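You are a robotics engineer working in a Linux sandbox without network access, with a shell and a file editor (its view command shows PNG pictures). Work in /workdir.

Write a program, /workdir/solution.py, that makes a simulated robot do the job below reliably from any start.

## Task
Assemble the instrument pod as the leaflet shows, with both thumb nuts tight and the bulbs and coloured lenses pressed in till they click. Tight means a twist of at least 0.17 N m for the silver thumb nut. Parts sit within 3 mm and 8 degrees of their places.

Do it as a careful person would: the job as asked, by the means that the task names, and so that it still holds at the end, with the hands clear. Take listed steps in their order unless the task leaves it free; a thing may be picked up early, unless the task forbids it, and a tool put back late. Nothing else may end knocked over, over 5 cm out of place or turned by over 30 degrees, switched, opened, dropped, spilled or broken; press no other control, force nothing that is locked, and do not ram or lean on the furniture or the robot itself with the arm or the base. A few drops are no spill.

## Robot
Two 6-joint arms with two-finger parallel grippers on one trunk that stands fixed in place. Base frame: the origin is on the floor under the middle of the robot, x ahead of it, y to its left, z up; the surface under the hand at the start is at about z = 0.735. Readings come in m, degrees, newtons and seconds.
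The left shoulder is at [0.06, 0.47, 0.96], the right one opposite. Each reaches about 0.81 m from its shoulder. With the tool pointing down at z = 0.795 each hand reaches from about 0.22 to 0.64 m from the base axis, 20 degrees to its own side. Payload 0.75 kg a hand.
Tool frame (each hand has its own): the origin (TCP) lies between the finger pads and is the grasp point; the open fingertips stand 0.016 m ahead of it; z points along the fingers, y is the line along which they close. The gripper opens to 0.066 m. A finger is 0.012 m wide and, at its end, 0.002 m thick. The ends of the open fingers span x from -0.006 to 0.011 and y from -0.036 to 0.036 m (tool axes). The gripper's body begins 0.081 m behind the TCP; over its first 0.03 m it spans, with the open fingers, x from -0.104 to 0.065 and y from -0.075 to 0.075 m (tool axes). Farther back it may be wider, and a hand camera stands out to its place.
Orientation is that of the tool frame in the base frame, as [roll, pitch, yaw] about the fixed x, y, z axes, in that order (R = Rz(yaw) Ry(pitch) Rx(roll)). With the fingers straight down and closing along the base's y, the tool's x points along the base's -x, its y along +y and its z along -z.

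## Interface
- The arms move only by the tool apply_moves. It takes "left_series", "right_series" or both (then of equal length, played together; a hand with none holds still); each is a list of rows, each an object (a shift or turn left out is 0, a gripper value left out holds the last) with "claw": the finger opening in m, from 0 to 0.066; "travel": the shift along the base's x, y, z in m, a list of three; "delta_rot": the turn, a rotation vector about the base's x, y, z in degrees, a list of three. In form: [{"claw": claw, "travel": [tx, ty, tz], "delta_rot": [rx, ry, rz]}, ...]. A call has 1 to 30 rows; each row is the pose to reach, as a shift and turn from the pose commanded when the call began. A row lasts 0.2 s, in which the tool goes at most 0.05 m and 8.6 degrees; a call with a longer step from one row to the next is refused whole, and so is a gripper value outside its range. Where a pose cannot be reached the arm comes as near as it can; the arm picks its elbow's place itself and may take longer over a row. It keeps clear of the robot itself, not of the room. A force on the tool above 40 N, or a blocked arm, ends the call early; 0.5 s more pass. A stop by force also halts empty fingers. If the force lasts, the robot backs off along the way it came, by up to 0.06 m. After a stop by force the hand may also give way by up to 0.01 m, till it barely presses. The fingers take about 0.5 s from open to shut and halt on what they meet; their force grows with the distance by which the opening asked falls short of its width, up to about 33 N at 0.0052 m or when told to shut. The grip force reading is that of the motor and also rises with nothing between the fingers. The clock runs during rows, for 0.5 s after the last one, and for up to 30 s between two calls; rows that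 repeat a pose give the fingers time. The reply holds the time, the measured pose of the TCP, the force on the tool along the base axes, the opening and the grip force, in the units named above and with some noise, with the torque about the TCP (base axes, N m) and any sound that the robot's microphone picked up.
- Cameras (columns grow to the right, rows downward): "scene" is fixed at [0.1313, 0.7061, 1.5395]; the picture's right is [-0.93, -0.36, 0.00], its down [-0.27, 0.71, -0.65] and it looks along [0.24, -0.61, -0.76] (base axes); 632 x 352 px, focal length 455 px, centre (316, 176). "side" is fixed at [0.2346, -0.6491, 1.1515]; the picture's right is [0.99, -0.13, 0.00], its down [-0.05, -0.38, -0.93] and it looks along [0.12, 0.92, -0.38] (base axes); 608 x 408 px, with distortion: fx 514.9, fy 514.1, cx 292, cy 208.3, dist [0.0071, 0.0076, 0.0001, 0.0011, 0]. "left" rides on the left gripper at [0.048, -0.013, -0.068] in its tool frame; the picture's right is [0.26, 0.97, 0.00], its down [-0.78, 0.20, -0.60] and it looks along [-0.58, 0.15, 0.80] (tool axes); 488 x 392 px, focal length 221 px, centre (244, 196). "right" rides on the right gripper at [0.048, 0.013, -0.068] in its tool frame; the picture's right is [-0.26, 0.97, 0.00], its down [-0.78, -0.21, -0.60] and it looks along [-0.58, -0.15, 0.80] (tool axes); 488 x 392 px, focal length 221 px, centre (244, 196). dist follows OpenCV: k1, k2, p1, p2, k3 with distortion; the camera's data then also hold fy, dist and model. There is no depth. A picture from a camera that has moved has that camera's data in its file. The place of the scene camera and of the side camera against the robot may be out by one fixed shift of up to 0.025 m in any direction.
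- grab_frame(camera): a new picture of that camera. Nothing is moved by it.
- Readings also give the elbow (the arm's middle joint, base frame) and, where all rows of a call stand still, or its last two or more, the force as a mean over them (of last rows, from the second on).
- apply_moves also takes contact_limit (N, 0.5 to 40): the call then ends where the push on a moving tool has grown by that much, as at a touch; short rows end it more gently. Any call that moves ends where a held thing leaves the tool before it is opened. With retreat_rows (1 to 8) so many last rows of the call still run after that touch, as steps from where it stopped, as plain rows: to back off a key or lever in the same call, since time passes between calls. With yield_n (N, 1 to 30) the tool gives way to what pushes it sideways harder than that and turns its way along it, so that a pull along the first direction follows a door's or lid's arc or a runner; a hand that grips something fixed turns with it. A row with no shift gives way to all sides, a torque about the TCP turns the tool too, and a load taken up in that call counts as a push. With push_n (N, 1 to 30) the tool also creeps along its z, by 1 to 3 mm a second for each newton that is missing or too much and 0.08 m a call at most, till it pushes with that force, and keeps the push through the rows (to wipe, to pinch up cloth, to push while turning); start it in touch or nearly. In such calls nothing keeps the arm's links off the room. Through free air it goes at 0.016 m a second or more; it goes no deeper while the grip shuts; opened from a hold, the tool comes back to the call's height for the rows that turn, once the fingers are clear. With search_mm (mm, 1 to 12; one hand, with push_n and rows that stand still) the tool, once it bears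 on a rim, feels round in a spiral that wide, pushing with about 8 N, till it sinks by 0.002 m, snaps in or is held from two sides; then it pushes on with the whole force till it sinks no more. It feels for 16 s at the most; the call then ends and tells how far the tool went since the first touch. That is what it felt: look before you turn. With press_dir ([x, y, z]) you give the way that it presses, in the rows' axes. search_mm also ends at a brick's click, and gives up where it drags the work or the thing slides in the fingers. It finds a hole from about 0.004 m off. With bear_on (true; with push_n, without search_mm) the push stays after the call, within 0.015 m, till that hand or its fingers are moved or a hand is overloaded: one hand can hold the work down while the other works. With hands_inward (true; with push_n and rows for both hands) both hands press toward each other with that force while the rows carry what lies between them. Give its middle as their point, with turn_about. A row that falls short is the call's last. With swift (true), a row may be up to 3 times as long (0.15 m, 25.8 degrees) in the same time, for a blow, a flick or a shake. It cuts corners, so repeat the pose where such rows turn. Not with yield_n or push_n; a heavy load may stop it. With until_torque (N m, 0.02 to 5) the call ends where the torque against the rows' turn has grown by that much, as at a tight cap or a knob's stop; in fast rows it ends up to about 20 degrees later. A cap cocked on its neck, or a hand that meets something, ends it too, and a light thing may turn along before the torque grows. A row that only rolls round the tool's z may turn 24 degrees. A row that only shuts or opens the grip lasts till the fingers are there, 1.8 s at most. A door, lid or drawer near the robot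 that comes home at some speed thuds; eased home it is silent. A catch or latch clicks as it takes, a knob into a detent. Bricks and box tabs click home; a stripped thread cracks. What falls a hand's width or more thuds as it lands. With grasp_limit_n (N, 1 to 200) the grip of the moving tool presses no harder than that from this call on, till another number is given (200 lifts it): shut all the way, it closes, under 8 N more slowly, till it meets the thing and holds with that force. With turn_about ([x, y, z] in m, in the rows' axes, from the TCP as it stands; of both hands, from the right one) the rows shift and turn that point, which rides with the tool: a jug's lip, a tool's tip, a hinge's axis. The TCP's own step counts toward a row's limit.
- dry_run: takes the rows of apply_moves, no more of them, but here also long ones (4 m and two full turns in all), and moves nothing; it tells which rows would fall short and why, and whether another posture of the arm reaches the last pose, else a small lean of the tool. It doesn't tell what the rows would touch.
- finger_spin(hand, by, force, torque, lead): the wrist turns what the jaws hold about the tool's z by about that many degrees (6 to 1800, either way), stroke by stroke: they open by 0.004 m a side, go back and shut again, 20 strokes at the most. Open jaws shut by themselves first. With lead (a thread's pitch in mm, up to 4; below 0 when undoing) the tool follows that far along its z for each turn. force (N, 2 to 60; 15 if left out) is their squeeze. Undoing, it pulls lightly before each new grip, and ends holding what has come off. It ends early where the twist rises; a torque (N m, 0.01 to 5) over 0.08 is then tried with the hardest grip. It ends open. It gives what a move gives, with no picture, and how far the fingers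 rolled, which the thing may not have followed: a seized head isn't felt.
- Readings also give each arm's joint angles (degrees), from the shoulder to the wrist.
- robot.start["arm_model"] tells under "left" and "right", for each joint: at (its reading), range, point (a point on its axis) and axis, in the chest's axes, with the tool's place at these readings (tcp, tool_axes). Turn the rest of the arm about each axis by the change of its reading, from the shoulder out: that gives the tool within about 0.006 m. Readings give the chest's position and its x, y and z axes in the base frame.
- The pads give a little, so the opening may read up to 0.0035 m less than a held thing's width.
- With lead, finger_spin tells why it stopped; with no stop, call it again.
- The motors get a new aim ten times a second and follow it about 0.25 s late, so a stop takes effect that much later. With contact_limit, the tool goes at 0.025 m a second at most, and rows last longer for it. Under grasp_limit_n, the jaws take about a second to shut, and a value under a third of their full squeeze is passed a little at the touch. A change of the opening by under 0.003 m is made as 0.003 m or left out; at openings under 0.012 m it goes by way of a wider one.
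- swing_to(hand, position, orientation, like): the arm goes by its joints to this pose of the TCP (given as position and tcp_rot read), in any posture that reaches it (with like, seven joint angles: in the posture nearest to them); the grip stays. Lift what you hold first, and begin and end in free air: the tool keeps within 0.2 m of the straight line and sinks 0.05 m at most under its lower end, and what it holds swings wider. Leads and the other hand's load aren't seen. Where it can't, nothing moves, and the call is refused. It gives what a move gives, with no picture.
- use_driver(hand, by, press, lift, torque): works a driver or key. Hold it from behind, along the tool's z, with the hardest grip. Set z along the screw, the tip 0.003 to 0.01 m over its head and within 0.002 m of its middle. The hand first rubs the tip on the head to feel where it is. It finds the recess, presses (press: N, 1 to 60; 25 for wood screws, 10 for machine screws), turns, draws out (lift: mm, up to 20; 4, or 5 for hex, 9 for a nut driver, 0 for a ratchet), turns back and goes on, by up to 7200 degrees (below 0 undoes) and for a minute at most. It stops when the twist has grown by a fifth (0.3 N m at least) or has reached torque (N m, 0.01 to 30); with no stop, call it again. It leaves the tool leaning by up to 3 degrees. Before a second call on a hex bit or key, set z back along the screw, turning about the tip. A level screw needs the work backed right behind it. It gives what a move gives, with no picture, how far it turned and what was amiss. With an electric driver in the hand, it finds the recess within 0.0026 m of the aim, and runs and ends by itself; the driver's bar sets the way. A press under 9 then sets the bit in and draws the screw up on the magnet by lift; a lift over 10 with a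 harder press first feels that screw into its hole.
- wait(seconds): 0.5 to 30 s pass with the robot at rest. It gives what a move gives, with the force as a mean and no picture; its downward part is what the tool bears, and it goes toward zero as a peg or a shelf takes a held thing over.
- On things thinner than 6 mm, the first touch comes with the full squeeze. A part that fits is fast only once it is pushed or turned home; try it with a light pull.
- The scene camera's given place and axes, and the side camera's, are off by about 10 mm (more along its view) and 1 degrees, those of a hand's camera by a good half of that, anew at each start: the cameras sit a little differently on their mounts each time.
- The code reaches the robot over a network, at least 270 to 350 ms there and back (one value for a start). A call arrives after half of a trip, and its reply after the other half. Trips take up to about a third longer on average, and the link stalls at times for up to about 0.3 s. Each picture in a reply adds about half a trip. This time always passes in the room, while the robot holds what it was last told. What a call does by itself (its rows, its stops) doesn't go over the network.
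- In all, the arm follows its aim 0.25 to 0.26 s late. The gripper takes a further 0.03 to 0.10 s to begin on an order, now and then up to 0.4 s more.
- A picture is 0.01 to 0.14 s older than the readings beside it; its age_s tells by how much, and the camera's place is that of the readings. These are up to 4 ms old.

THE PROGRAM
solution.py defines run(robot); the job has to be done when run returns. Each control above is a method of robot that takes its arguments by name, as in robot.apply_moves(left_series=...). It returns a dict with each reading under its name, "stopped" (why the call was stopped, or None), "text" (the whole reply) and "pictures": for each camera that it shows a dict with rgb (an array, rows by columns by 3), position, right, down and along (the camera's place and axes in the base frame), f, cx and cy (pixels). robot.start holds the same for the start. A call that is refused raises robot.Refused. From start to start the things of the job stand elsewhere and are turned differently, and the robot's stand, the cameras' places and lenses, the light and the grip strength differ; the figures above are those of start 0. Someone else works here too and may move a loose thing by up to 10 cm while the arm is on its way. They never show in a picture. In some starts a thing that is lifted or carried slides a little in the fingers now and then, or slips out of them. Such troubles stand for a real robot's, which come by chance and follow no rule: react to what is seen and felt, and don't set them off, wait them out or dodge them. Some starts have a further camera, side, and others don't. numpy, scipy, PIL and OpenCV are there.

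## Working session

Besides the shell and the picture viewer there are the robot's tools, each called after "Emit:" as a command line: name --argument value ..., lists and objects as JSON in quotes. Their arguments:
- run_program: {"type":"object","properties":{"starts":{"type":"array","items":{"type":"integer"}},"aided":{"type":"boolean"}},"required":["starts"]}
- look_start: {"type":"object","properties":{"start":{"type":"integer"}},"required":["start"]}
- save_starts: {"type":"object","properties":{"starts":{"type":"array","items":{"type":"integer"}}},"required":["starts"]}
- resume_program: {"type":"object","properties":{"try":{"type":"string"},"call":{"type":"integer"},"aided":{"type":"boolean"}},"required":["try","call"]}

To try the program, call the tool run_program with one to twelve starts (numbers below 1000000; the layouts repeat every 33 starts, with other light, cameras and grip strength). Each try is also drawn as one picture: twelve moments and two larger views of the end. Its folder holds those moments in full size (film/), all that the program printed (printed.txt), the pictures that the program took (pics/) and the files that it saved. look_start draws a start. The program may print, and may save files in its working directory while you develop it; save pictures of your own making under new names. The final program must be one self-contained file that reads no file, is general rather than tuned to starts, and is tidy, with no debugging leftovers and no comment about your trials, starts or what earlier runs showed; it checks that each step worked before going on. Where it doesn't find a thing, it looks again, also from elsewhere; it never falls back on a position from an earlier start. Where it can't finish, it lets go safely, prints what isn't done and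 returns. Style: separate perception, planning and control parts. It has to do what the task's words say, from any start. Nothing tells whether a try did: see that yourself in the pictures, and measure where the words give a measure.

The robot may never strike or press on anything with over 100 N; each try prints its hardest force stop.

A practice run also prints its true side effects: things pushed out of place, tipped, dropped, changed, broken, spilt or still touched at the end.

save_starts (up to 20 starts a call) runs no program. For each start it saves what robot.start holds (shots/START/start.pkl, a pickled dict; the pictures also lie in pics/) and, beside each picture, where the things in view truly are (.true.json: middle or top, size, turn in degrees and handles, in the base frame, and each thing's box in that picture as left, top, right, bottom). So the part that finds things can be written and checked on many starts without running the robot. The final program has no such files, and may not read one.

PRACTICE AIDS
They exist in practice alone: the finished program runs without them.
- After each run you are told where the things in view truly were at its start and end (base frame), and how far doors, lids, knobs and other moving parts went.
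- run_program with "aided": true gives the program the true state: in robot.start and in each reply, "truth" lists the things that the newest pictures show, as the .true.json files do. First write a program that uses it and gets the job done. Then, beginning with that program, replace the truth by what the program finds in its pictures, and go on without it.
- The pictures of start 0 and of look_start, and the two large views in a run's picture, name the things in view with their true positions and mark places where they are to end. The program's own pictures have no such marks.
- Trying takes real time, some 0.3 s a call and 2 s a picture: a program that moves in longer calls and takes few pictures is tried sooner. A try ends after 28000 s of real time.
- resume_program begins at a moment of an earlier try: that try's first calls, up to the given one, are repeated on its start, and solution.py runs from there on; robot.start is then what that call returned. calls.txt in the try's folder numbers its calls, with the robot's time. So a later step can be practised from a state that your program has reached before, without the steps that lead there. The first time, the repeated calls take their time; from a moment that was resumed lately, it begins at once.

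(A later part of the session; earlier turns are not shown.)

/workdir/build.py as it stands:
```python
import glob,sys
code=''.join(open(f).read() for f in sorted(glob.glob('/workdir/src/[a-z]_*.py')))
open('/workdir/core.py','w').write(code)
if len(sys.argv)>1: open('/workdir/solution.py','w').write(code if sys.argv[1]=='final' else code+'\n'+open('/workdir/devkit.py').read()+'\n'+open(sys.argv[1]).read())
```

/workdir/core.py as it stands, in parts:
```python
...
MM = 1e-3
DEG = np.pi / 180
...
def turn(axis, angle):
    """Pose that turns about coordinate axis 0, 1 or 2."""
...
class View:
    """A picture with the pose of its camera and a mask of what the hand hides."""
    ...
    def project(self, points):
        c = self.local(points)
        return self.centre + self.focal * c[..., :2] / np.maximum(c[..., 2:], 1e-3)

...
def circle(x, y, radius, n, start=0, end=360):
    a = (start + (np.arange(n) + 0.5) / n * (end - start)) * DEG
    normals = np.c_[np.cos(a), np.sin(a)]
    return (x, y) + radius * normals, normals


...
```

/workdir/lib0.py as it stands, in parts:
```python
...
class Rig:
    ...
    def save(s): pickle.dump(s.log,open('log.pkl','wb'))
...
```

Emit:
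run_program --starts '[3,7,8,10,13,14,17,20,25,26]' --aided true

```text
start 3: the program ran to its end; ended at 256 s after 146 calls; force stops 0; side effects: none; picture: runs/009_start3/film.png
truly, at the start (base frame, m): black pod back middle [0.415, -0.08, 0.77], turned -90.0 degrees; speedometer middle [0.374, 0.283, 0.752], turned -87.0 degrees; fuel gauge middle [0.413, 0.122, 0.762], turned -125.0 degrees; teal pod fascia middle [0.551, -0.133, 0.759], turned -77.0 degrees; small panel bulb middle [0.318, 0.246, 0.741], turned 148.0 degrees; small panel bulb middle [0.309, -0.11, 0.751], turned 133.0 degrees; small panel bulb middle [0.331, 0.06, 0.751], turned 107.0 degrees; silver thumb nut middle [0.366, -0.255, 0.751], turned -98.0 degrees; silver thumb nut middle [0.569, -0.406, 0.741], turned 178.0 degrees; green warning lens middle [0.32, -0.16, 0.751], turned 94.0 degrees; blue warning lens middle [0.368, -0.307, 0.751], turned 93.0 degrees; red warning lens middle [0.412, -0.229, 0.751], turned 38.0 degrees; pod parts board middle [0.435, -0.08, 0.745], turned -90.0 degrees
truly, at the end (base frame, m): black pod back middle [0.415, -0.08, 0.77], turned -90.0 degrees; speedometer middle [0.374, 0.283, 0.752], turned -87.0 degrees; fuel gauge middle [0.413, 0.122, 0.762], turned -125.0 degrees; teal pod fascia middle [0.551, -0.133, 0.759], turned -77.0 degrees; small panel bulb middle [0.318, 0.246, 0.741], turned 148.0 degrees; small panel bulb middle [0.309, -0.11, 0.751], turned 133.0 degrees; small panel bulb middle [0.331, 0.06, 0.751], turned 107.0 degrees; silver thumb nut middle [0.366, -0.255, 0.751], turned -98.0 degrees; silver thumb nut middle [0.569, -0.406, 0.741], turned 178.0 degrees; green warning lens middle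 [0.32, -0.16, 0.751], turned 94.0 degrees; blue warning lens middle [0.368, -0.307, 0.751], turned 93.0 degrees; red warning lens middle [0.412, -0.229, 0.751], turned 38.0 degrees; yellow patch lead middle [0.564, -0.565, 0.737]; orange work shirt middle [0.639, 0.445, 0.781], its own corners (two of the hem, then the upper outer ends) [[0.599, 0.485, 0.737], [0.533, 0.411, 0.737], [0.655, 0.385, 0.736], [0.563, 0.552, 0.736]], the middle of its top edge [0.64, 0.447, 0.737], 12% lying open
no view [ 0.03 -0.15  0.  ] 0.2 90.86951669626012 35.0
no view [-0.04 -0.25  0.  ] 0.22 117.71189528878166 0.0

start 7: the program ran to its end; ended at 37 s after 20 calls; force stops 0; side effects: none; picture: runs/009_start7/film.png
truly, at the start (base frame, m): black pod back middle [0.368, 0.108, 0.77], turned -89.0 degrees; speedometer middle [0.413, 0.359, 0.762], turned -113.0 degrees; fuel gauge middle [0.429, 0.431, 0.752], turned 85.0 degrees; teal pod fascia middle [0.485, 0.109, 0.759], turned -89.0 degrees; small panel bulb middle [0.259, 0.395, 0.751], turned -162.0 degrees; small panel bulb middle [0.299, 0.156, 0.751], turned -141.0 degrees; small panel bulb middle [0.258, 0.073, 0.751], turned -105.0 degrees; silver thumb nut middle [0.422, -0.042, 0.751], turned -135.0 degrees; silver thumb nut middle [0.548, -0.086, 0.748], turned 87.0 degrees; green warning lens middle [0.395, -0.143, 0.751], turned -89.0 degrees; blue warning lens middle [0.323, -0.203, 0.741], turned 6.0 degrees; red warning lens middle [0.563, 0.079, 0.741], turned -14.0 degrees; pod parts board middle [0.388, 0.108, 0.745], turned -89.0 degrees; yellow patch lead middle [0.514, -0.365, 0.737]; yellow plug middle [0.609, -0.329, 0.741], turned -90.0 degrees; pod leaflet middle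 [0.718, 0.156, 0.868], turned -84.0 degrees
truly, at the end (base frame, m): black pod back middle [0.368, 0.108, 0.77], turned -89.0 degrees; speedometer middle [0.413, 0.359, 0.762], turned -113.0 degrees; fuel gauge middle [0.429, 0.431, 0.752], turned 85.0 degrees; teal pod fascia middle [0.485, 0.109, 0.759], turned -89.0 degrees; small panel bulb middle [0.259, 0.395, 0.751], turned -162.0 degrees; small panel bulb middle [0.299, 0.156, 0.751], turned -141.0 degrees; small panel bulb middle [0.258, 0.073, 0.751], turned -105.0 degrees; silver thumb nut middle [0.422, -0.042, 0.751], turned -135.0 degrees; silver thumb nut middle [0.548, -0.086, 0.748], turned 87.0 degrees; green warning lens middle [0.395, -0.143, 0.751], turned -89.0 degrees; blue warning lens middle [0.323, -0.203, 0.741], turned 6.0 degrees; red warning lens middle [0.563, 0.079, 0.741], turned -14.0 degrees; pod parts board middle [0.388, 0.108, 0.745], turned -89.0 degrees; red patch lead middle [0.514, -0.495, 0.737]; yellow patch lead middle [0.514, -0.365, 0.737]; red plug middle [0.609, -0.459, 0.741], turned -90.0 degrees
Traceback (most recent call last):
  File "solution.py", line 957, in run
    calibrate(arm,V);cal=arm.calibration;print('t',link.reply['t'],spy.n,file=L,flush=True)
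    ~~~~~~~~~^^^^^^^
  File "solution.py", line 948, in calibrate
    t=np.array([x,y*s,0]);v=look_at(arm,t,D,heading_to(cal,t)+yaw*DEG,tilt*DEG)
                            ~~~~~~~^^^^^^^^^^^^^^^^^^^^^^^^^^^^^^^^^^^^^^^^^^^^
  File "solution.py", line 930, in look_at
    arm.swing(q[k]);return arm.look()
    ~~~~~~~~~^^^^^^
  File "solution.py", line 876, in swing
    raise Failed(f"the {self.hand} arm was stopped on its way: {self.link.reply['stopped']}")
<run_path>.Failed: the left arm was stopped on its way: None

start 8: the program ran to its end; ended at 38 s after 20 calls; force stops 0; side effects: none; picture: runs/009_start8/film.png
truly, at the start (base frame, m): black pod back middle [0.365, 0.12, 0.77], turned -90.0 degrees; speedometer middle [0.449, 0.434, 0.759], turned 17.0 degrees; fuel gauge middle [0.35, 0.384, 0.762], turned 5.0 degrees; teal pod fascia middle [0.482, 0.12, 0.759], turned -90.0 degrees; small panel bulb middle [0.288, 0.277, 0.751], turned 42.0 degrees; small panel bulb middle [0.293, 0.211, 0.751], turned 74.0 degrees; small panel bulb middle [0.273, 0.392, 0.751], turned -42.0 degrees; silver thumb nut middle [0.559, 0.139, 0.741], turned -15.0 degrees; silver thumb nut middle [0.506, -0.121, 0.751], turned 104.0 degrees; green warning lens middle [0.302, -0.086, 0.751], turned 21.0 degrees; blue warning lens middle [0.224, 0.066, 0.744], turned 33.0 degrees; red warning lens middle [0.372, -0.033, 0.751], turned 13.0 degrees; pod parts board middle [0.385, 0.12, 0.745], turned -90.0 degrees; pod leaflet middle [0.719, 0.177, 0.868], turned -89.0 degrees
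truly, at the end (base frame, m): black pod back middle [0.365, 0.12, 0.77], turned -90.0 degrees; speedometer middle [0.449, 0.434, 0.759], turned 17.0 degrees; fuel gauge middle [0.35, 0.384, 0.762], turned 5.0 degrees; teal pod fascia middle [0.482, 0.12, 0.759], turned -90.0 degrees; small panel bulb middle [0.288, 0.277, 0.751], turned 42.0 degrees; small panel bulb middle [0.293, 0.211, 0.751], turned 74.0 degrees; small panel bulb middle [0.273, 0.392, 0.751], turned -42.0 degrees; silver thumb nut middle [0.559, 0.139, 0.741], turned -15.0 degrees; silver thumb nut middle [0.506, -0.121, 0.751], turned 104.0 degrees; green warning lens middle [0.302, -0.086, 0.751], turned 21.0 degrees; blue warning lens middle [0.224, 0.066, 0.744], turned 33.0 degrees; red warning lens middle [0.372, -0.033, 0.751], turned 13.0 degrees; pod parts board middle [0.385, 0.12, 0.745], turned -90.0 degrees; red patch lead middle [0.514, -0.495, 0.737]; yellow patch lead middle [0.514, -0.365, 0.737]; red plug middle [0.609, -0.459, 0.741], turned -90.0 degrees
Traceback (most recent call last):
  File "solution.py", line 957, in run
    calibrate(arm,V);cal=arm.calibration;print('t',link.reply['t'],spy.n,file=L,flush=True)
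    ~~~~~~~~~^^^^^^^
  File "solution.py", line 948, in calibrate
    t=np.array([x,y*s,0]);v=look_at(arm,t,D,heading_to(cal,t)+yaw*DEG,tilt*DEG)
                            ~~~~~~~^^^^^^^^^^^^^^^^^^^^^^^^^^^^^^^^^^^^^^^^^^^^
  File "solution.py", line 930, in look_at
    arm.swing(q[k]);return arm.look()
    ~~~~~~~~~^^^^^^
  File "solution.py", line 876, in swing
    raise Failed(f"the {self.hand} arm was stopped on its way: {self.link.reply['stopped']}")
<run_path>.Failed: the left arm was stopped on its way: None

start 10: the program ran to its end; ended at 240 s after 144 calls; force stops 0; side effects: none; picture: runs/009_start10/film.png
truly, at the start (base frame, m): black pod back middle [0.415, 0.094, 0.77], turned -89.0 degrees; speedometer middle [0.501, 0.39, 0.762], turned 75.0 degrees; fuel gauge middle [0.519, 0.256, 0.762], turned 23.0 degrees; teal pod fascia middle [0.532, 0.096, 0.759], turned -89.0 degrees; small panel bulb middle [0.334, 0.19, 0.751], turned 83.0 degrees; small panel bulb middle [0.309, 0.105, 0.751], turned 98.0 degrees; small panel bulb middle [0.264, 0.143, 0.741], turned 4.0 degrees; silver thumb nut middle [0.59, -0.066, 0.746], turned -14.0 degrees; silver thumb nut middle [0.541, -0.149, 0.751], turned 19.0 degrees; green warning lens middle [0.328, -0.163, 0.751], turned -132.0 degrees; blue warning lens middle [0.335, -0.024, 0.751], turned -132.0 degrees; red warning lens middle [0.434, -0.049, 0.751], turned -121.0 degrees; pod parts board middle [0.435, 0.094, 0.745], turned -89.0 degrees; yellow patch lead middle [0.564, -0.365, 0.737]
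truly, at the end (base frame, m): black pod back middle [0.415, 0.094, 0.77], turned -89.0 degrees; speedometer middle [0.501, 0.39, 0.762], turned 75.0 degrees; fuel gauge middle [0.519, 0.256, 0.762], turned 23.0 degrees; teal pod fascia middle [0.532, 0.096, 0.759], turned -89.0 degrees; small panel bulb middle [0.334, 0.19, 0.751], turned 83.0 degrees; small panel bulb middle [0.309, 0.105, 0.751], turned 98.0 degrees; small panel bulb middle [0.264, 0.143, 0.741], turned 4.0 degrees; silver thumb nut middle [0.59, -0.066, 0.746], turned -14.0 degrees; silver thumb nut middle [0.541, -0.149, 0.751], turned 19.0 degrees; green warning lens middle [0.328, -0.163, 0.751], turned -132.0 degrees; blue warning lens middle [0.335, -0.024, 0.751], turned -132.0 degrees; red warning lens middle [0.434, -0.049, 0.751], turned -121.0 degrees; red patch lead middle [0.564, -0.495, 0.737]; yellow patch lead middle [0.564, -0.365, 0.737]
no view [ 0.03 -0.15  0.  ] 0.2 105.80633610776877 35.0
no view [-0.04 -0.25  0.  ] 0.22 138.28589679003522 0.0
no view [ 0.   -0.08  0.  ] 0.2 202.5653476346383 -40.0

start 13: the program ran to its end; ended at 238 s after 138 calls; force stops 0; side effects: none; picture: runs/009_start13/film.png
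truly, at the start (base frame, m): black pod back middle [0.415, 0.02, 0.77], turned -90.0 degrees; speedometer middle [0.461, 0.241, 0.762], turned -2.0 degrees; fuel gauge middle [0.601, 0.26, 0.752], turned -78.0 degrees; teal pod fascia middle [0.519, 0.033, 0.759], turned 89.0 degrees; small panel bulb middle [0.294, 0.157, 0.751], turned 11.0 degrees; small panel bulb middle [0.313, 0.346, 0.741], turned 104.0 degrees; small panel bulb middle [0.281, 0.038, 0.741], turned -179.0 degrees; silver thumb nut middle [0.596, -0.022, 0.741], turned 76.0 degrees; silver thumb nut middle [0.533, -0.307, 0.741], turned -52.0 degrees; green warning lens middle [0.317, -0.028, 0.751], turned 155.0 degrees; blue warning lens middle [0.293, -0.114, 0.751], turned -166.0 degrees; red warning lens middle [0.61, -0.084, 0.741], turned -66.0 degrees; pod parts board middle [0.435, 0.02, 0.745], turned -90.0 degrees
truly, at the end (base frame, m): black pod back middle [0.415, 0.02, 0.77], turned -90.0 degrees; speedometer middle [0.461, 0.241, 0.762], turned -2.0 degrees; fuel gauge middle [0.601, 0.26, 0.752], turned -78.0 degrees; teal pod fascia middle [0.519, 0.033, 0.759], turned 89.0 degrees; small panel bulb middle [0.294, 0.157, 0.751], turned 11.0 degrees; small panel bulb middle [0.313, 0.346, 0.741], turned 104.0 degrees; small panel bulb middle [0.281, 0.038, 0.741], turned -179.0 degrees; silver thumb nut middle [0.596, -0.022, 0.741], turned 76.0 degrees; silver thumb nut middle [0.533, -0.307, 0.741], turned -52.0 degrees; green warning lens middle [0.317, -0.028, 0.751], turned 155.0 degrees; blue warning lens middle [0.293, -0.114, 0.751], turned -166.0 degrees; yellow patch lead middle [0.564, -0.465, 0.737]; red patch lead middle [0.564, -0.595, 0.737]; orange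 work shirt middle [0.639, 0.545, 0.781], its own corners (two of the hem, then the upper outer ends) [[0.599, 0.585, 0.737], [0.533, 0.511, 0.737], [0.655, 0.485, 0.736], [0.563, 0.652, 0.736]], the middle of its top edge [0.64, 0.547, 0.737], 12% lying open
no view [0.03 0.15 0.  ] 0.2 21.694908483887207 35.0
no view [-0.04  0.25  0.  ] 0.22 62.120937305959785 0.0
no view [0.   0.08 0.  ] 0.2 103.42897519827562 -40.0
no view [ 0.03 -0.15  0.  ] 0.2 101.24628400666161 35.0
no view [-0.04 -0.25  0.  ] 0.22 132.09039097244482 0.0
no view [ 0.   -0.08  0.  ] 0.2 198.85890665081104 -40.0

start 14: the program ran to its end; ended at 248 s after 147 calls; force stops 0; side effects: none; picture: runs/009_start14/film.png
truly, at the start (base frame, m): black pod back middle [0.482, -0.053, 0.77], turned -89.0 degrees; speedometer middle [0.432, 0.307, 0.752], turned 4.0 degrees; fuel gauge middle [0.593, 0.103, 0.762], turned -26.0 degrees; teal pod fascia middle [0.599, -0.051, 0.759], turned -89.0 degrees; small panel bulb middle [0.404, 0.004, 0.751], turned -166.0 degrees; small panel bulb middle [0.377, 0.121, 0.751], turned 44.0 degrees; small panel bulb middle [0.33, 0.102, 0.741], turned 88.0 degrees; silver thumb nut middle [0.516, -0.193, 0.751], turned -149.0 degrees; silver thumb nut middle [0.614, -0.339, 0.751], turned -115.0 degrees; green warning lens middle [0.333, -0.026, 0.741], turned 170.0 degrees; blue warning lens middle [0.359, -0.102, 0.751], turned -172.0 degrees; red warning lens middle [0.444, -0.192, 0.751], turned -136.0 degrees; pod parts board middle [0.502, -0.052, 0.745], turned -89.0 degrees
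truly, at the end (base frame, m): black pod back middle [0.482, -0.053, 0.77], turned -89.0 degrees; speedometer middle [0.432, 0.307, 0.752], turned 4.0 degrees; fuel gauge middle [0.593, 0.103, 0.762], turned -26.0 degrees; teal pod fascia middle [0.599, -0.051, 0.759], turned -89.0 degrees; small panel bulb middle [0.404, 0.004, 0.751], turned -166.0 degrees; small panel bulb middle [0.377, 0.121, 0.751], turned 44.0 degrees; small panel bulb middle [0.33, 0.102, 0.741], turned 88.0 degrees; silver thumb nut middle [0.516, -0.193, 0.751], turned -149.0 degrees; silver thumb nut middle [0.614, -0.339, 0.751], turned -115.0 degrees; green warning lens middle [0.333, -0.026, 0.741], turned 170.0 degrees; blue warning lens middle [0.359, -0.102, 0.751], turned -172.0 degrees; red warning lens middle [0.444, -0.192, 0.751], turned -136.0 degrees; yellow patch lead middle [0.614, -0.515, 0.737]
no view [ 0.03 -0.15  0.  ] 0.2 89.83872399189374 35.0
no view [-0.04 -0.25  0.  ] 0.22 117.65967172339045 0.0

start 17: the program ran to its end; ended at 273 s after 150 calls; force stops 0; side effects: none; picture: runs/009_start17/film.png
truly, at the start (base frame, m): black pod back middle [0.414, 0.128, 0.77], turned -91.0 degrees; speedometer middle [0.455, 0.444, 0.758], turned 172.0 degrees; fuel gauge middle [0.553, 0.338, 0.762], turned -125.0 degrees; teal pod fascia middle [0.563, 0.06, 0.759], turned 92.0 degrees; small panel bulb middle [0.319, 0.274, 0.751], turned -89.0 degrees; small panel bulb middle [0.319, 0.417, 0.751], turned -104.0 degrees; small panel bulb middle [0.331, 0.03, 0.751], turned -116.0 degrees; silver thumb nut middle [0.462, -0.049, 0.751], turned 11.0 degrees; silver thumb nut middle [0.5, -0.187, 0.747], turned -178.0 degrees;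 green warning lens middle [0.349, -0.157, 0.751], turned 106.0 degrees; blue warning lens middle [0.331, 0.089, 0.751], turned 68.0 degrees; red warning lens middle [0.481, -0.012, 0.751], turned 134.0 degrees; pod parts board middle [0.434, 0.127, 0.745], turned -91.0 degrees; pod leaflet middle [0.751, 0.22, 0.868], turned -90.0 degrees; yellow patch lead middle [0.564, -0.365, 0.737]
truly, at the end (base frame, m): black pod back middle [0.414, 0.128, 0.77], turned -91.0 degrees; speedometer middle [0.455, 0.444, 0.758], turned 172.0 degrees; fuel gauge middle [0.553, 0.338, 0.762], turned -125.0 degrees; teal pod fascia middle [0.563, 0.06, 0.759], turned 92.0 degrees; small panel bulb middle [0.319, 0.274, 0.751], turned -89.0 degrees; small panel bulb middle [0.319, 0.417, 0.751], turned -104.0 degrees; small panel bulb middle [0.331, 0.03, 0.751], turned -116.0 degrees; silver thumb nut middle [0.462, -0.049, 0.751], turned 11.0 degrees; silver thumb nut middle [0.5, -0.187, 0.747], turned -178.0 degrees; green warning lens middle [0.349, -0.157, 0.751], turned 106.0 degrees; blue warning lens middle [0.331, 0.089, 0.751], turned 68.0 degrees; red warning lens middle [0.481, -0.012, 0.751], turned 134.0 degrees; red patch lead middle [0.564, -0.495, 0.737]; yellow patch lead middle [0.564, -0.365, 0.737]

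start 20: the program ran to its end; ended at 259 s after 147 calls; force stops 0; side effects: none; picture: runs/009_start20/film.png
truly, at the start (base frame, m): black pod back middle [0.435, 0.033, 0.77], turned -90.0 degrees; speedometer middle [0.438, 0.305, 0.762], turned 25.0 degrees; fuel gauge middle [0.437, 0.198, 0.762], turned -176.0 degrees; teal pod fascia middle [0.552, 0.032, 0.759], turned -90.0 degrees; small panel bulb middle [0.359, 0.131, 0.751], turned -102.0 degrees; small panel bulb middle [0.355, 0.189, 0.751], turned -136.0 degrees; small panel bulb middle [0.327, 0.038, 0.751], turned 84.0 degrees; silver thumb nut middle [0.585, -0.113, 0.751], turned -160.0 degrees; silver thumb nut middle [0.606, -0.226, 0.747], turned -106.0 degrees; green warning lens middle [0.485, -0.304, 0.741], turned -176.0 degrees; blue warning lens middle [0.47, -0.196, 0.751], turned -96.0 degrees; red warning lens middle [0.542, -0.143, 0.751], turned 45.0 degrees; pod parts board middle [0.455, 0.033, 0.745], turned -90.0 degrees
truly, at the end (base frame, m): black pod back middle [0.435, 0.033, 0.77], turned -90.0 degrees; speedometer middle [0.438, 0.305, 0.762], turned 25.0 degrees; fuel gauge middle [0.437, 0.198, 0.762], turned -176.0 degrees; teal pod fascia middle [0.552, 0.032, 0.759], turned -90.0 degrees; small panel bulb middle [0.359, 0.131, 0.751], turned -102.0 degrees; small panel bulb middle [0.355, 0.189, 0.751], turned -136.0 degrees; small panel bulb middle [0.327, 0.038, 0.751], turned 84.0 degrees; silver thumb nut middle [0.585, -0.113, 0.751], turned -160.0 degrees; silver thumb nut middle [0.606, -0.226, 0.747], turned -106.0 degrees; green warning lens middle [0.485, -0.304, 0.741], turned -176.0 degrees; blue warning lens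 middle [0.47, -0.196, 0.751], turned -96.0 degrees; red warning lens middle [0.542, -0.143, 0.751], turned 45.0 degrees; yellow patch lead middle [0.564, -0.465, 0.737]; red patch lead middle [0.564, -0.595, 0.737]; orange work shirt middle [0.639, 0.545, 0.781], its own corners (two of the hem, then the upper outer ends) [[0.599, 0.585, 0.737], [0.533, 0.51, 0.737], [0.655, 0.485, 0.736], [0.563, 0.651, 0.736]], the middle of its top edge [0.64, 0.547, 0.737], 12% lying open
no view [0.03 0.15 0.  ] 0.2 25.522207933424127 35.0
no view [-0.04  0.25  0.  ] 0.22 66.75017274989773 0.0

start 25: the program ran to its end; ended at 39 s after 20 calls; force stops 0; side effects: none; picture: runs/009_start25/film.png
truly, at the start (base frame, m): black pod back middle [0.372, 0.164, 0.77], turned -89.0 degrees; speedometer middle [0.331, 0.486, 0.757], turned -58.0 degrees; fuel gauge middle [0.431, 0.359, 0.762], turned 100.0 degrees; teal pod fascia middle [0.489, 0.166, 0.759], turned -89.0 degrees; small panel bulb middle [0.288, 0.284, 0.751], turned 160.0 degrees; small panel bulb middle [0.244, 0.375, 0.751], turned 137.0 degrees; small panel bulb middle [0.302, 0.224, 0.751], turned 100.0 degrees; silver thumb nut middle [0.479, 0.021, 0.751], turned -21.0 degrees; silver thumb nut middle [0.512, -0.145, 0.747], turned -179.0 degrees; green warning lens middle [0.218, 0.065, 0.741], turned -108.0 degrees; blue warning lens middle [0.297, -0.171, 0.741], turned -12.0 degrees; red warning lens middle [0.534, 0.003, 0.751], turned -44.0 degrees; pod parts board middle [0.392, 0.164, 0.745], turned -89.0 degrees; pod leaflet middle [0.729, 0.173, 0.868], turned -81.0 degrees; orange work shirt middle [0.589, 0.695, 0.781], its own corners (two of the hem, then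 the upper outer ends) [[0.549, 0.735, 0.737], [0.483, 0.66, 0.737], [0.605, 0.635, 0.736], [0.513, 0.801, 0.736]], the middle of its top edge [0.59, 0.697, 0.737], 12% lying open
truly, at the end (base frame, m): black pod back middle [0.372, 0.164, 0.77], turned -89.0 degrees; speedometer middle [0.331, 0.486, 0.757], turned -58.0 degrees; fuel gauge middle [0.431, 0.359, 0.762], turned 100.0 degrees; teal pod fascia middle [0.489, 0.166, 0.759], turned -89.0 degrees; small panel bulb middle [0.288, 0.284, 0.751], turned 160.0 degrees; small panel bulb middle [0.244, 0.375, 0.751], turned 137.0 degrees; small panel bulb middle [0.302, 0.224, 0.751], turned 100.0 degrees; silver thumb nut middle [0.479, 0.021, 0.751], turned -21.0 degrees; silver thumb nut middle [0.512, -0.145, 0.747], turned -179.0 degrees; green warning lens middle [0.218, 0.065, 0.741], turned -108.0 degrees; blue warning lens middle [0.297, -0.171, 0.741], turned -12.0 degrees; red warning lens middle [0.534, 0.003, 0.751], turned -44.0 degrees; pod parts board middle [0.392, 0.164, 0.745], turned -89.0 degrees; red patch lead middle [0.514, -0.445, 0.737]; yellow patch lead middle [0.514, -0.315, 0.737]; red plug middle [0.609, -0.409, 0.741], turned -90.0 degrees
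Traceback (most recent call last):
  File "solution.py", line 957, in run
    calibrate(arm,V);cal=arm.calibration;print('t',link.reply['t'],spy.n,file=L,flush=True)
    ~~~~~~~~~^^^^^^^
  File "solution.py", line 948, in calibrate
    t=np.array([x,y*s,0]);v=look_at(arm,t,D,heading_to(cal,t)+yaw*DEG,tilt*DEG)
                            ~~~~~~~^^^^^^^^^^^^^^^^^^^^^^^^^^^^^^^^^^^^^^^^^^^^
  File "solution.py", line 930, in look_at
    arm.swing(q[k]);return arm.look()
    ~~~~~~~~~^^^^^^
  File "solution.py", line 876, in swing
    raise Failed(f"the {self.hand} arm was stopped on its way: {self.link.reply['stopped']}")
<run_path>.Failed: the left arm was stopped on its way: None

start 26: the program ran to its end; ended at 135 s after 71 calls; force stops 0; side effects: none; picture: runs/009_start26/film.png
truly, at the start (base frame, m): black pod back middle [0.407, 0.041, 0.77], turned -91.0 degrees; speedometer middle [0.448, 0.352, 0.759], turned -130.0 degrees; fuel gauge middle [0.44, 0.187, 0.762], turned 98.0 degrees; teal pod fascia middle [0.524, 0.039, 0.759], turned -91.0 degrees; small panel bulb middle [0.31, 0.272, 0.751], turned -164.0 degrees; small panel bulb middle [0.335, 0.12, 0.751], turned 94.0 degrees; small panel bulb middle [0.331, 0.079, 0.751], turned 92.0 degrees; silver thumb nut middle [0.608, -0.006, 0.741], turned -24.0 degrees; silver thumb nut middle [0.495, -0.236, 0.751], turned 133.0 degrees; green warning lens middle [0.426, -0.201, 0.751], turned 65.0 degrees; blue warning lens middle [0.283, -0.087, 0.751], turned -111.0 degrees; red warning lens middle [0.411, -0.134, 0.751], turned -166.0 degrees; pod parts board middle [0.427, 0.041, 0.745], turned -91.0 degrees
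truly, at the end (base frame, m): black pod back middle [0.407, 0.041, 0.77], turned -91.0 degrees; speedometer middle [0.448, 0.352, 0.759], turned -130.0 degrees; fuel gauge middle [0.44, 0.187, 0.762], turned 98.0 degrees; teal pod fascia middle [0.524, 0.039, 0.759], turned -91.0 degrees; small panel bulb middle [0.31, 0.272, 0.751], turned -164.0 degrees; small panel bulb middle [0.335, 0.12, 0.751], turned 94.0 degrees; small panel bulb middle [0.331, 0.079, 0.751], turned 92.0 degrees; silver thumb nut middle [0.608, -0.006, 0.741], turned -24.0 degrees; silver thumb nut middle [0.495, -0.236, 0.751], turned 133.0 degrees; green warning lens middle [0.426, -0.201, 0.751], turned 65.0 degrees; blue warning lens middle [0.283, -0.087, 0.751], turned -111.0 degrees; red warning lens middle [0.411, -0.134, 0.751], turned -166.0 degrees; pod parts board middle [0.427, 0.041, 0.745], turned -91.0 degrees; orange work shirt middle [0.639, 0.545, 0.781], its own corners (two of the hem, then the upper outer ends) [[0.599, 0.585, 0.737], [0.533, 0.51, 0.737], [0.655, 0.485, 0.736], [0.563, 0.651, 0.736]], the middle of its top edge [0.64, 0.547, 0.737], 12% lying open
no view [ 0.03 -0.15  0.  ] 0.2 104.62312896993313 35.0
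no view [-0.04 -0.25  0.  ] 0.22 136.4872106113625 0.0
Traceback (most recent call last):
  File "solution.py", line 957, in run
    calibrate(arm,V);cal=arm.calibration;print('t',link.reply['t'],spy.n,file=L,flush=True)
    ~~~~~~~~~^^^^^^^
  File "solution.py", line 948, in calibrate
    t=np.array([x,y*s,0]);v=look_at(arm,t,D,heading_to(cal,t)+yaw*DEG,tilt*DEG)
                            ~~~~~~~^^^^^^^^^^^^^^^^^^^^^^^^^^^^^^^^^^^^^^^^^^^^
  File "solution.py", line 930, in look_at
    arm.swing(q[k]);return arm.look()
    ~~~~~~~~~^^^^^^
  File "solution.py", line 876, in swing
    raise Failed(f"the {self.hand} arm was stopped on its way: {self.link.reply['stopped']}")
<run_path>.Failed: the right arm was stopped on its way: None
```

```bash
cd /workdir
for s in 7 26; do tail -2 runs/009_start$s/calls.txt | cut -c1-400; done; ls runs/009_start7; python3 - <<'E'
from core import *
import pickle,glob
np.set_printoptions(precision=2,suppress=True,linewidth=190)
for s in(7,8,25,26):
    V=pickle.load(open(f'runs/009_start{s}/V.pkl','rb'))['V'];print(s,len(V),V[-1]['q']/DEG if V else '')
for f in sorted(glob.glob('runs/009*/N.pkl'))[:2]:
    N,d=pickle.load(open(f,'rb'));print(f,d[:3],N[0][3]/DEG,[k for k in N[0][2] if 'mean' in k])
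    for i,(tag,s,r,q) in enumerate(N):
        if i and i%3==0: print()
        F=(turn(2,-q[0])[:3,:3]@r['right_mean force']);print('%7s'%tag,F.round(1),((q-N[max(i-1,0)][3])/DEG)[[1,2,3,4]],end='|')
    print()
E
```

```text
19 34.4 s grab_frame
20 37.3 s apply_moves
70 127.9 s grab_frame
71 134.5 s apply_moves
V.pkl
calls.txt
film
film.png
log.txt
pics
printed.txt
solution.py
7 0 
8 0 
25 0 
26 24 [-56.16  19.83 112.32   1.67  27.41  -1.23]
runs/009_start10/N.pkl [-0.48  0.87 -0.09] [46.83 33.12 82.24  3.66 63.14  1.94] ['left_mean force', 'right_mean force']
   zero [-5.6 -0.1 -0.2] [0. 0. 0. 0.]|   zero [-5.3 -0.1 -0.3] [ 0.06 -0.12  0.09  0.08]|   zero [-4.3 -0.1 -0.2] [ 0.03 -0.06 -0.02  0.02]|
   0.03 [-2.4 -0.3  0.2] [-0.   -0.01  0.02  0.  ]|   0.03 [-2.1 -0.2  0.1] [ 0.   -0.01  0.01 -0.01]|   0.03 [-2.1 -0.2 -0.3] [ 0.01 -0.04 -0.    0.02]|
   0.03 [-1.9 -0.3 -0.1] [ 0.   -0.01  0.01 -0.01]|   0.03 [-1.6 -0.2 -0.1] [ 0.   -0.01  0.01 -0.01]|   0.03 [-1.6 -0.2  0. ] [ 0.   -0.01 -0.01 -0.01]|
    0.1 [ 0.3 -0.5  0.1] [ 0.01  0.01 -0.01 -0.07]|    0.1 [ 0.2 -0.5  0.3] [-0.01  0.02  0.   -0.04]|    0.1 [ 0.4 -0.1  0.3] [ 0.    0.01  0.01 -0.01]|
    0.1 [ 3.2 -0.3  0.5] [ 0.01  0.   -0.   -0.12]|    0.1 [ 1.9 -0.5  0.5] [-0.01  0.04  0.   -0.02]|    0.1 [1.4 0.1 0.1] [-0.    0.02  0.    0.  ]|
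    0.3 [ 2.4 -0.1  0.7] [ 0.01  0.01 -0.01 -0.01]|    0.3 [ 2.1 -0.2  0.5] [-0.05  0.06 -0.07  0.01]|    0.3 [ 1.9 -0.1  0.6] [ 0.    0.01 -0.01 -0.01]|
    0.3 [ 2.4 -0.   0.4] [-0.    0.03  0.    0.  ]|    0.3 [ 2.2 -0.1  0. ] [ 0.    0.01  0.01 -0.01]|    0.3 [ 1.7 -0.2 -0.3] [-0.01  0.01  0.    0.02]|
    0.6 [ 3.  -0.3  0.6] [ 0.    0.02  0.01 -0.16]|    0.6 [1.3 0.2 0.5] [ 0.01  0.02  0.02 -0.07]|    0.6 [-1.5 -0.2  0.2] [0. 0. 0. 0.]|
    0.6 [-2.1 -0.2  0.6] [ 0.01 -0.02 -0.    0.02]|    0.6 [-2.1 -0.  -0.3] [ 0.   -0.01  0.01 -0.01]|    0.6 [ 1.1 -0.4  0. ] [-0.    0.01 -0.01  0.01]|
    1.2 [-1.8 -0.1 -0.4] [0.   0.01 0.   0.1 ]|    1.2 [-2.2 -0.5  0.1] [-0.01 -0.01  0.    0.01]|    1.2 [-0.1 -0.2  0.5] [ 0.01 -0.02  0.01 -0.02]|
    1.2 [0.1 0.2 0.5] [ 0.01  0.01 -0.   -0.01]|    1.2 [ 0.2 -0.2  0.6] [ 0.04 -0.06 -0.08  0.05]|    1.2 [ 2.5 -0.1  0.4] [-0.    0.02  0.    0.  ]|
    2.5 [-0.9 -0.5 -0.2] [-0.01  0.01  0.01 -0.01]|    2.5 [-0.3  0.  -0.1] [ 0.01 -0.02 -0.01  0.  ]|    2.5 [-3.5 -0.4 -0.2] [ 0.   -0.01 -0.05  0.09]|
    2.5 [ 1.1  0.2 -0. ] [ 0.   -0.    0.07 -0.01]|    2.5 [-3.3 -0.   0. ] [ 0.   -0.01 -0.07 -0.01]|    2.5 [0.1 0.1 0.5] [ 0.   -0.    0.07 -0.11]|
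outback [-1.3 -0.1 -0.1] [-0.    0.01 -0.04  0.01]|outback [-0.8 -0.2 -0.4] [ 0.   -0.02 -0.03  0.15]|outback [1.8 0.1 0.1] [-0.01 -0.01 -0.01 -0.05]|
outback [0.6 0.1 0.3] [ 0.    0.02  0.03 -0.11]|outback [-0.6 -0.   0.5] [ 0.01  0.01 -0.   -0.01]|outback [ 2.3 -0.2 -0.2] [-0.    0.01 -0.03  0.01]|
   roll [-1.5  0.  -0.2] [-0.    0.01  0.02  0.11]|   roll [ 1.4 -0.1  0. ] [ 0.    0.02 -0.04 -0.09]|   roll [-1.4  0.   0.1] [ 0.01 -0.02  0.01  0.07]|
   roll [ 1.4 -0.3 -0.2] [-0.01  0.02 -0.08 -0.07]|   roll [-1.3  0.2 -0.2] [ 0.   -0.01 -0.01  0.08]|   roll [ 1.3 -0.3 -0. ] [-0.01  0.01 -0.04 -0.01]|
runs/009_start13/N.pkl [ 0.32 -0.81 -0.49] [41.58 26.43 95.71 -2.07 59.2   0.17] ['left_mean force', 'right_mean force']
   zero [ 4.3 -0.3 -1.6] [0. 0. 0. 0.]|   zero [ 4.4 -0.4 -1.6] [-0.01  0.01 -0.    0.03]|   zero [ 4.  -0.2 -1.2] [-0.01  0.03  0.01 -0.01]|
   0.03 [ 3.8  0.2 -1.5] [-0.05  0.05 -0.1  -0.03]|   0.03 [ 3.5  0.  -1.3] [-0.    0.    0.01  0.03]|   0.03 [ 3.3 -0.  -1.2] [-0.01 -0.    0.01  0.02]|
   0.03 [ 3.  0. -1.] [-0.06  0.05  0.03 -0.  ]|   0.03 [ 2.8  0.2 -1. ] [-0.01  0.03  0.   -0.01]|   0.03 [ 2.2 -0.2 -1.1] [-0.01 -0.01 -0.02  0.01]|
    0.1 [ 2.1 -0.  -1.4] [-0.01 -0.    0.01  0.02]|    0.1 [ 3.1 -0.2 -1.1] [-0.    0.   -0.01 -0.01]|    0.1 [ 2.9 -0.3 -1. ] [-0.    0.01  0.01  0.01]|
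    0.1 [ 2.4 -0.6 -0.9] [-0.01  0.02  0.03  0.02]|    0.1 [ 3.3 -0.1 -0.6] [-0.02  0.04 -0.01 -0.09]|    0.1 [ 2.7 -0.4 -1. ] [-0.    0.01  0.01  0.01]|
    0.3 [ 2.8 -0.5 -0.4] [-0.05  0.07 -0.06 -0.06]|    0.3 [ 2.5 -0.3 -0.3] [-0.    0.01  0.01  0.01]|    0.3 [ 2.4 -0.2 -0.5] [-0.01  0.02  0.01 -0.  ]|
    0.3 [ 2.4 -0.4 -0.3] [-0.    0.    0.01  0.  ]|    0.3 [ 2.7 -0.3 -0.4] [-0.02  0.01 -0.01  0.01]|    0.3 [ 2.5 -0.6 -0.2] [-0.01  0.02 -0.01  0.01]|
    0.6 [ 2.4 -0.3 -0.5] [-0.    0.01 -0.01  0.01]|    0.6 [ 2.9 -0.3 -0.4] [-0.    0.01  0.01  0.01]|    0.6 [ 2.9 -0.1 -0.3] [-0.01  0.03  0.01 -0.07]|
    0.6 [ 4.8 -0.5 -1.2] [ 0.    0.02 -0.01 -0.01]|    0.6 [ 3.7 -0.3 -0.8] [-0.01  0.01  0.04 -0.  ]|    0.6 [ 2.7 -0.2 -0.9] [-0.01  0.02 -0.04  0.01]|
    1.2 [ 0.8  0.  -1.2] [-0.   -0.01  0.01  0.05]|    1.2 [ 0.6  0.2 -1. ] [-0.07  0.07 -0.01 -0.08]|    1.2 [ 3.9 -0.3 -0.7] [-0.01  0.01 -0.   -0.01]|
    1.2 [ 1.  -0.1 -1.2] [ 0.01 -0.02 -0.    0.08]|    1.2 [ 1.9  0.5 -0.2] [-0.03  0.02  0.07 -0.02]|    1.2 [ 3.3 -0.1 -0.3] [-0.02  0.03  0.01 -0.08]|
    2.5 [ 2.1  0.2 -0.1] [-0.06  0.07 -0.04 -0.17]|    2.5 [ 1.1 -0.4 -1.1] [-0.01  0.02 -0.01  0.22]|    2.5 [ 2.1  0.  -0.2] [-0.01  0.01  0.01 -0.09]|
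    2.5 [-0.  -0.3 -0.8] [ 0.   -0.03 -0.    0.09]|    2.5 [-0.3  0.2 -0. ] [-0.   -0.02  0.   -0.09]|    2.5 [-0.1 -0.4 -0.7] [0. 0. 0. 0.]|
outback [-1.8 -0.1 -1. ] [-0.01 -0.02  0.    0.22]|outback [-0.3  0.1 -0.2] [-0.   -0.02  0.   -0.04]|outback [ 1.4 -0.  -0.4] [-0.04  0.02 -0.02 -0.02]|
outback [ 1.  -0.  -0.1] [-0.    0.   -0.01 -0.1 ]|outback [-0.6  0.1  0.1] [ 0.   -0.01  0.   -0.07]|outback [ 3.6  0.1 -0.5] [ 0.03  0.    0.01 -0.2 ]|
   roll [ 3.5  0.1 -0.2] [ 0.01  0.01  0.06 -0.31]|   roll [ 1.5 -0.1 -0.5] [-0.01  0.06  0.1   0.31]|   roll [ 2.1  0.1 -0.5] [-0.03  0.01  0.13  0.17]|
   roll [ 1.4 -0.  -0.4] [-0.    0.01 -0.02 -0.02]|   roll [ 2.1 -0.1 -0.2] [ 0.   -0.    0.01 -0.07]|   roll [ 1.7 -0.  -0.5] [-0.01  0.   -0.01 -0.  ]|
```

```bash
cd /workdir; ls -l --time-style=full-iso solution.py runs/009_start*/V.pkl | awk '{print $7,$9}' | cut -c1-60; cat > dv.py <<'E'
from core import *
import pickle,glob
from PIL import Image
np.set_printoptions(precision=2,suppress=True,linewidth=190)
U6=np.repeat([MM,DEG],3)
def load(run):
    D=pickle.load(open(f'/workdir/runs/{run}/V.pkl','rb'))
    for e in D['V']: e['v']=View(e['rgb'].astype(np.float32),221.3,np.array([243.5,195.5]),e['pose'],e['hidden']);e['run']=run
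    return D
def crop(v,p,r,size=240,marks=(),text=''):
    "crop of radius r (m) round the point p"
    u=v.project(p);k=size/2/(r*v.focal/np.linalg.norm(v.eye-p));M=np.array([[k,0,size/2-k*u[0]],[0,k,size/2-k*u[1]]])
    o=cv2.warpAffine(np.clip(v.rgb,0,255).astype(np.uint8),M,(size,size),flags=cv2.INTER_CUBIC)
    for pts,col in marks:
        for w in v.project(pts).reshape(-1,2): cv2.circle(o,tuple(np.round(np.clip(M@np.r_[w,1],-999,9999)).astype(int)),1,col,-1)
    if text: cv2.putText(o,text,(3,14),0,.45,(255,255,0))
    return o
def sheet(tiles,cols,out='/workdir/v/a.png'):
    tiles=list(tiles);tiles+=[tiles[0]*0]*(-len(tiles)%cols)
    Image.fromarray(np.vstack([np.hstack(tiles[i:i+cols]) for i in range(0,len(tiles),cols)])).save(out)
E
python3 - <<'E'
from dv import *
V=[e for s in(3,10,13,14,17,20) for e in load(f'009_start{s}')['V']]
def sharp(e): return cv2.Laplacian(cv2.GaussianBlur(e['v'].rgb[:130],(0,0),.7),cv2.CV_32F).std()
T=[]
for name,n,r in(('bulb',8,.02),('lens',8,.016),('nut',8,.02),('speed',4,.04),('fuel',4,.032)):
    E=sorted([e for e in V if name in e['tag']],key=lambda e:-sharp(e))
    if name=='nut': E=[e for e in E if e['t']['tilt']>5][:4]+[e for e in E if e['t']['tilt']<5]
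    T+=[crop(e['v'],e['p'],r,text=e['run'][9:]+' t%d'%e['t']['tilt']) for e in E[:n]]
sheet(T,8)
E
```

```text
18:51:16.903424115 runs/009_start10/V.pkl
18:51:46.111425182 runs/009_start13/V.pkl
18:50:59.371423474 runs/009_start14/V.pkl
18:52:02.111425767 runs/009_start17/V.pkl
18:51:02.631423593 runs/009_start20/V.pkl
18:47:53.301228606 runs/009_start25/V.pkl
18:48:59.803419104 runs/009_start26/V.pkl
18:51:29.847424588 runs/009_start3/V.pkl
18:47:09.814336388 runs/009_start7/V.pkl
18:47:51.057520300 runs/009_start8/V.pkl
18:45:49.618000718 solution.py
```

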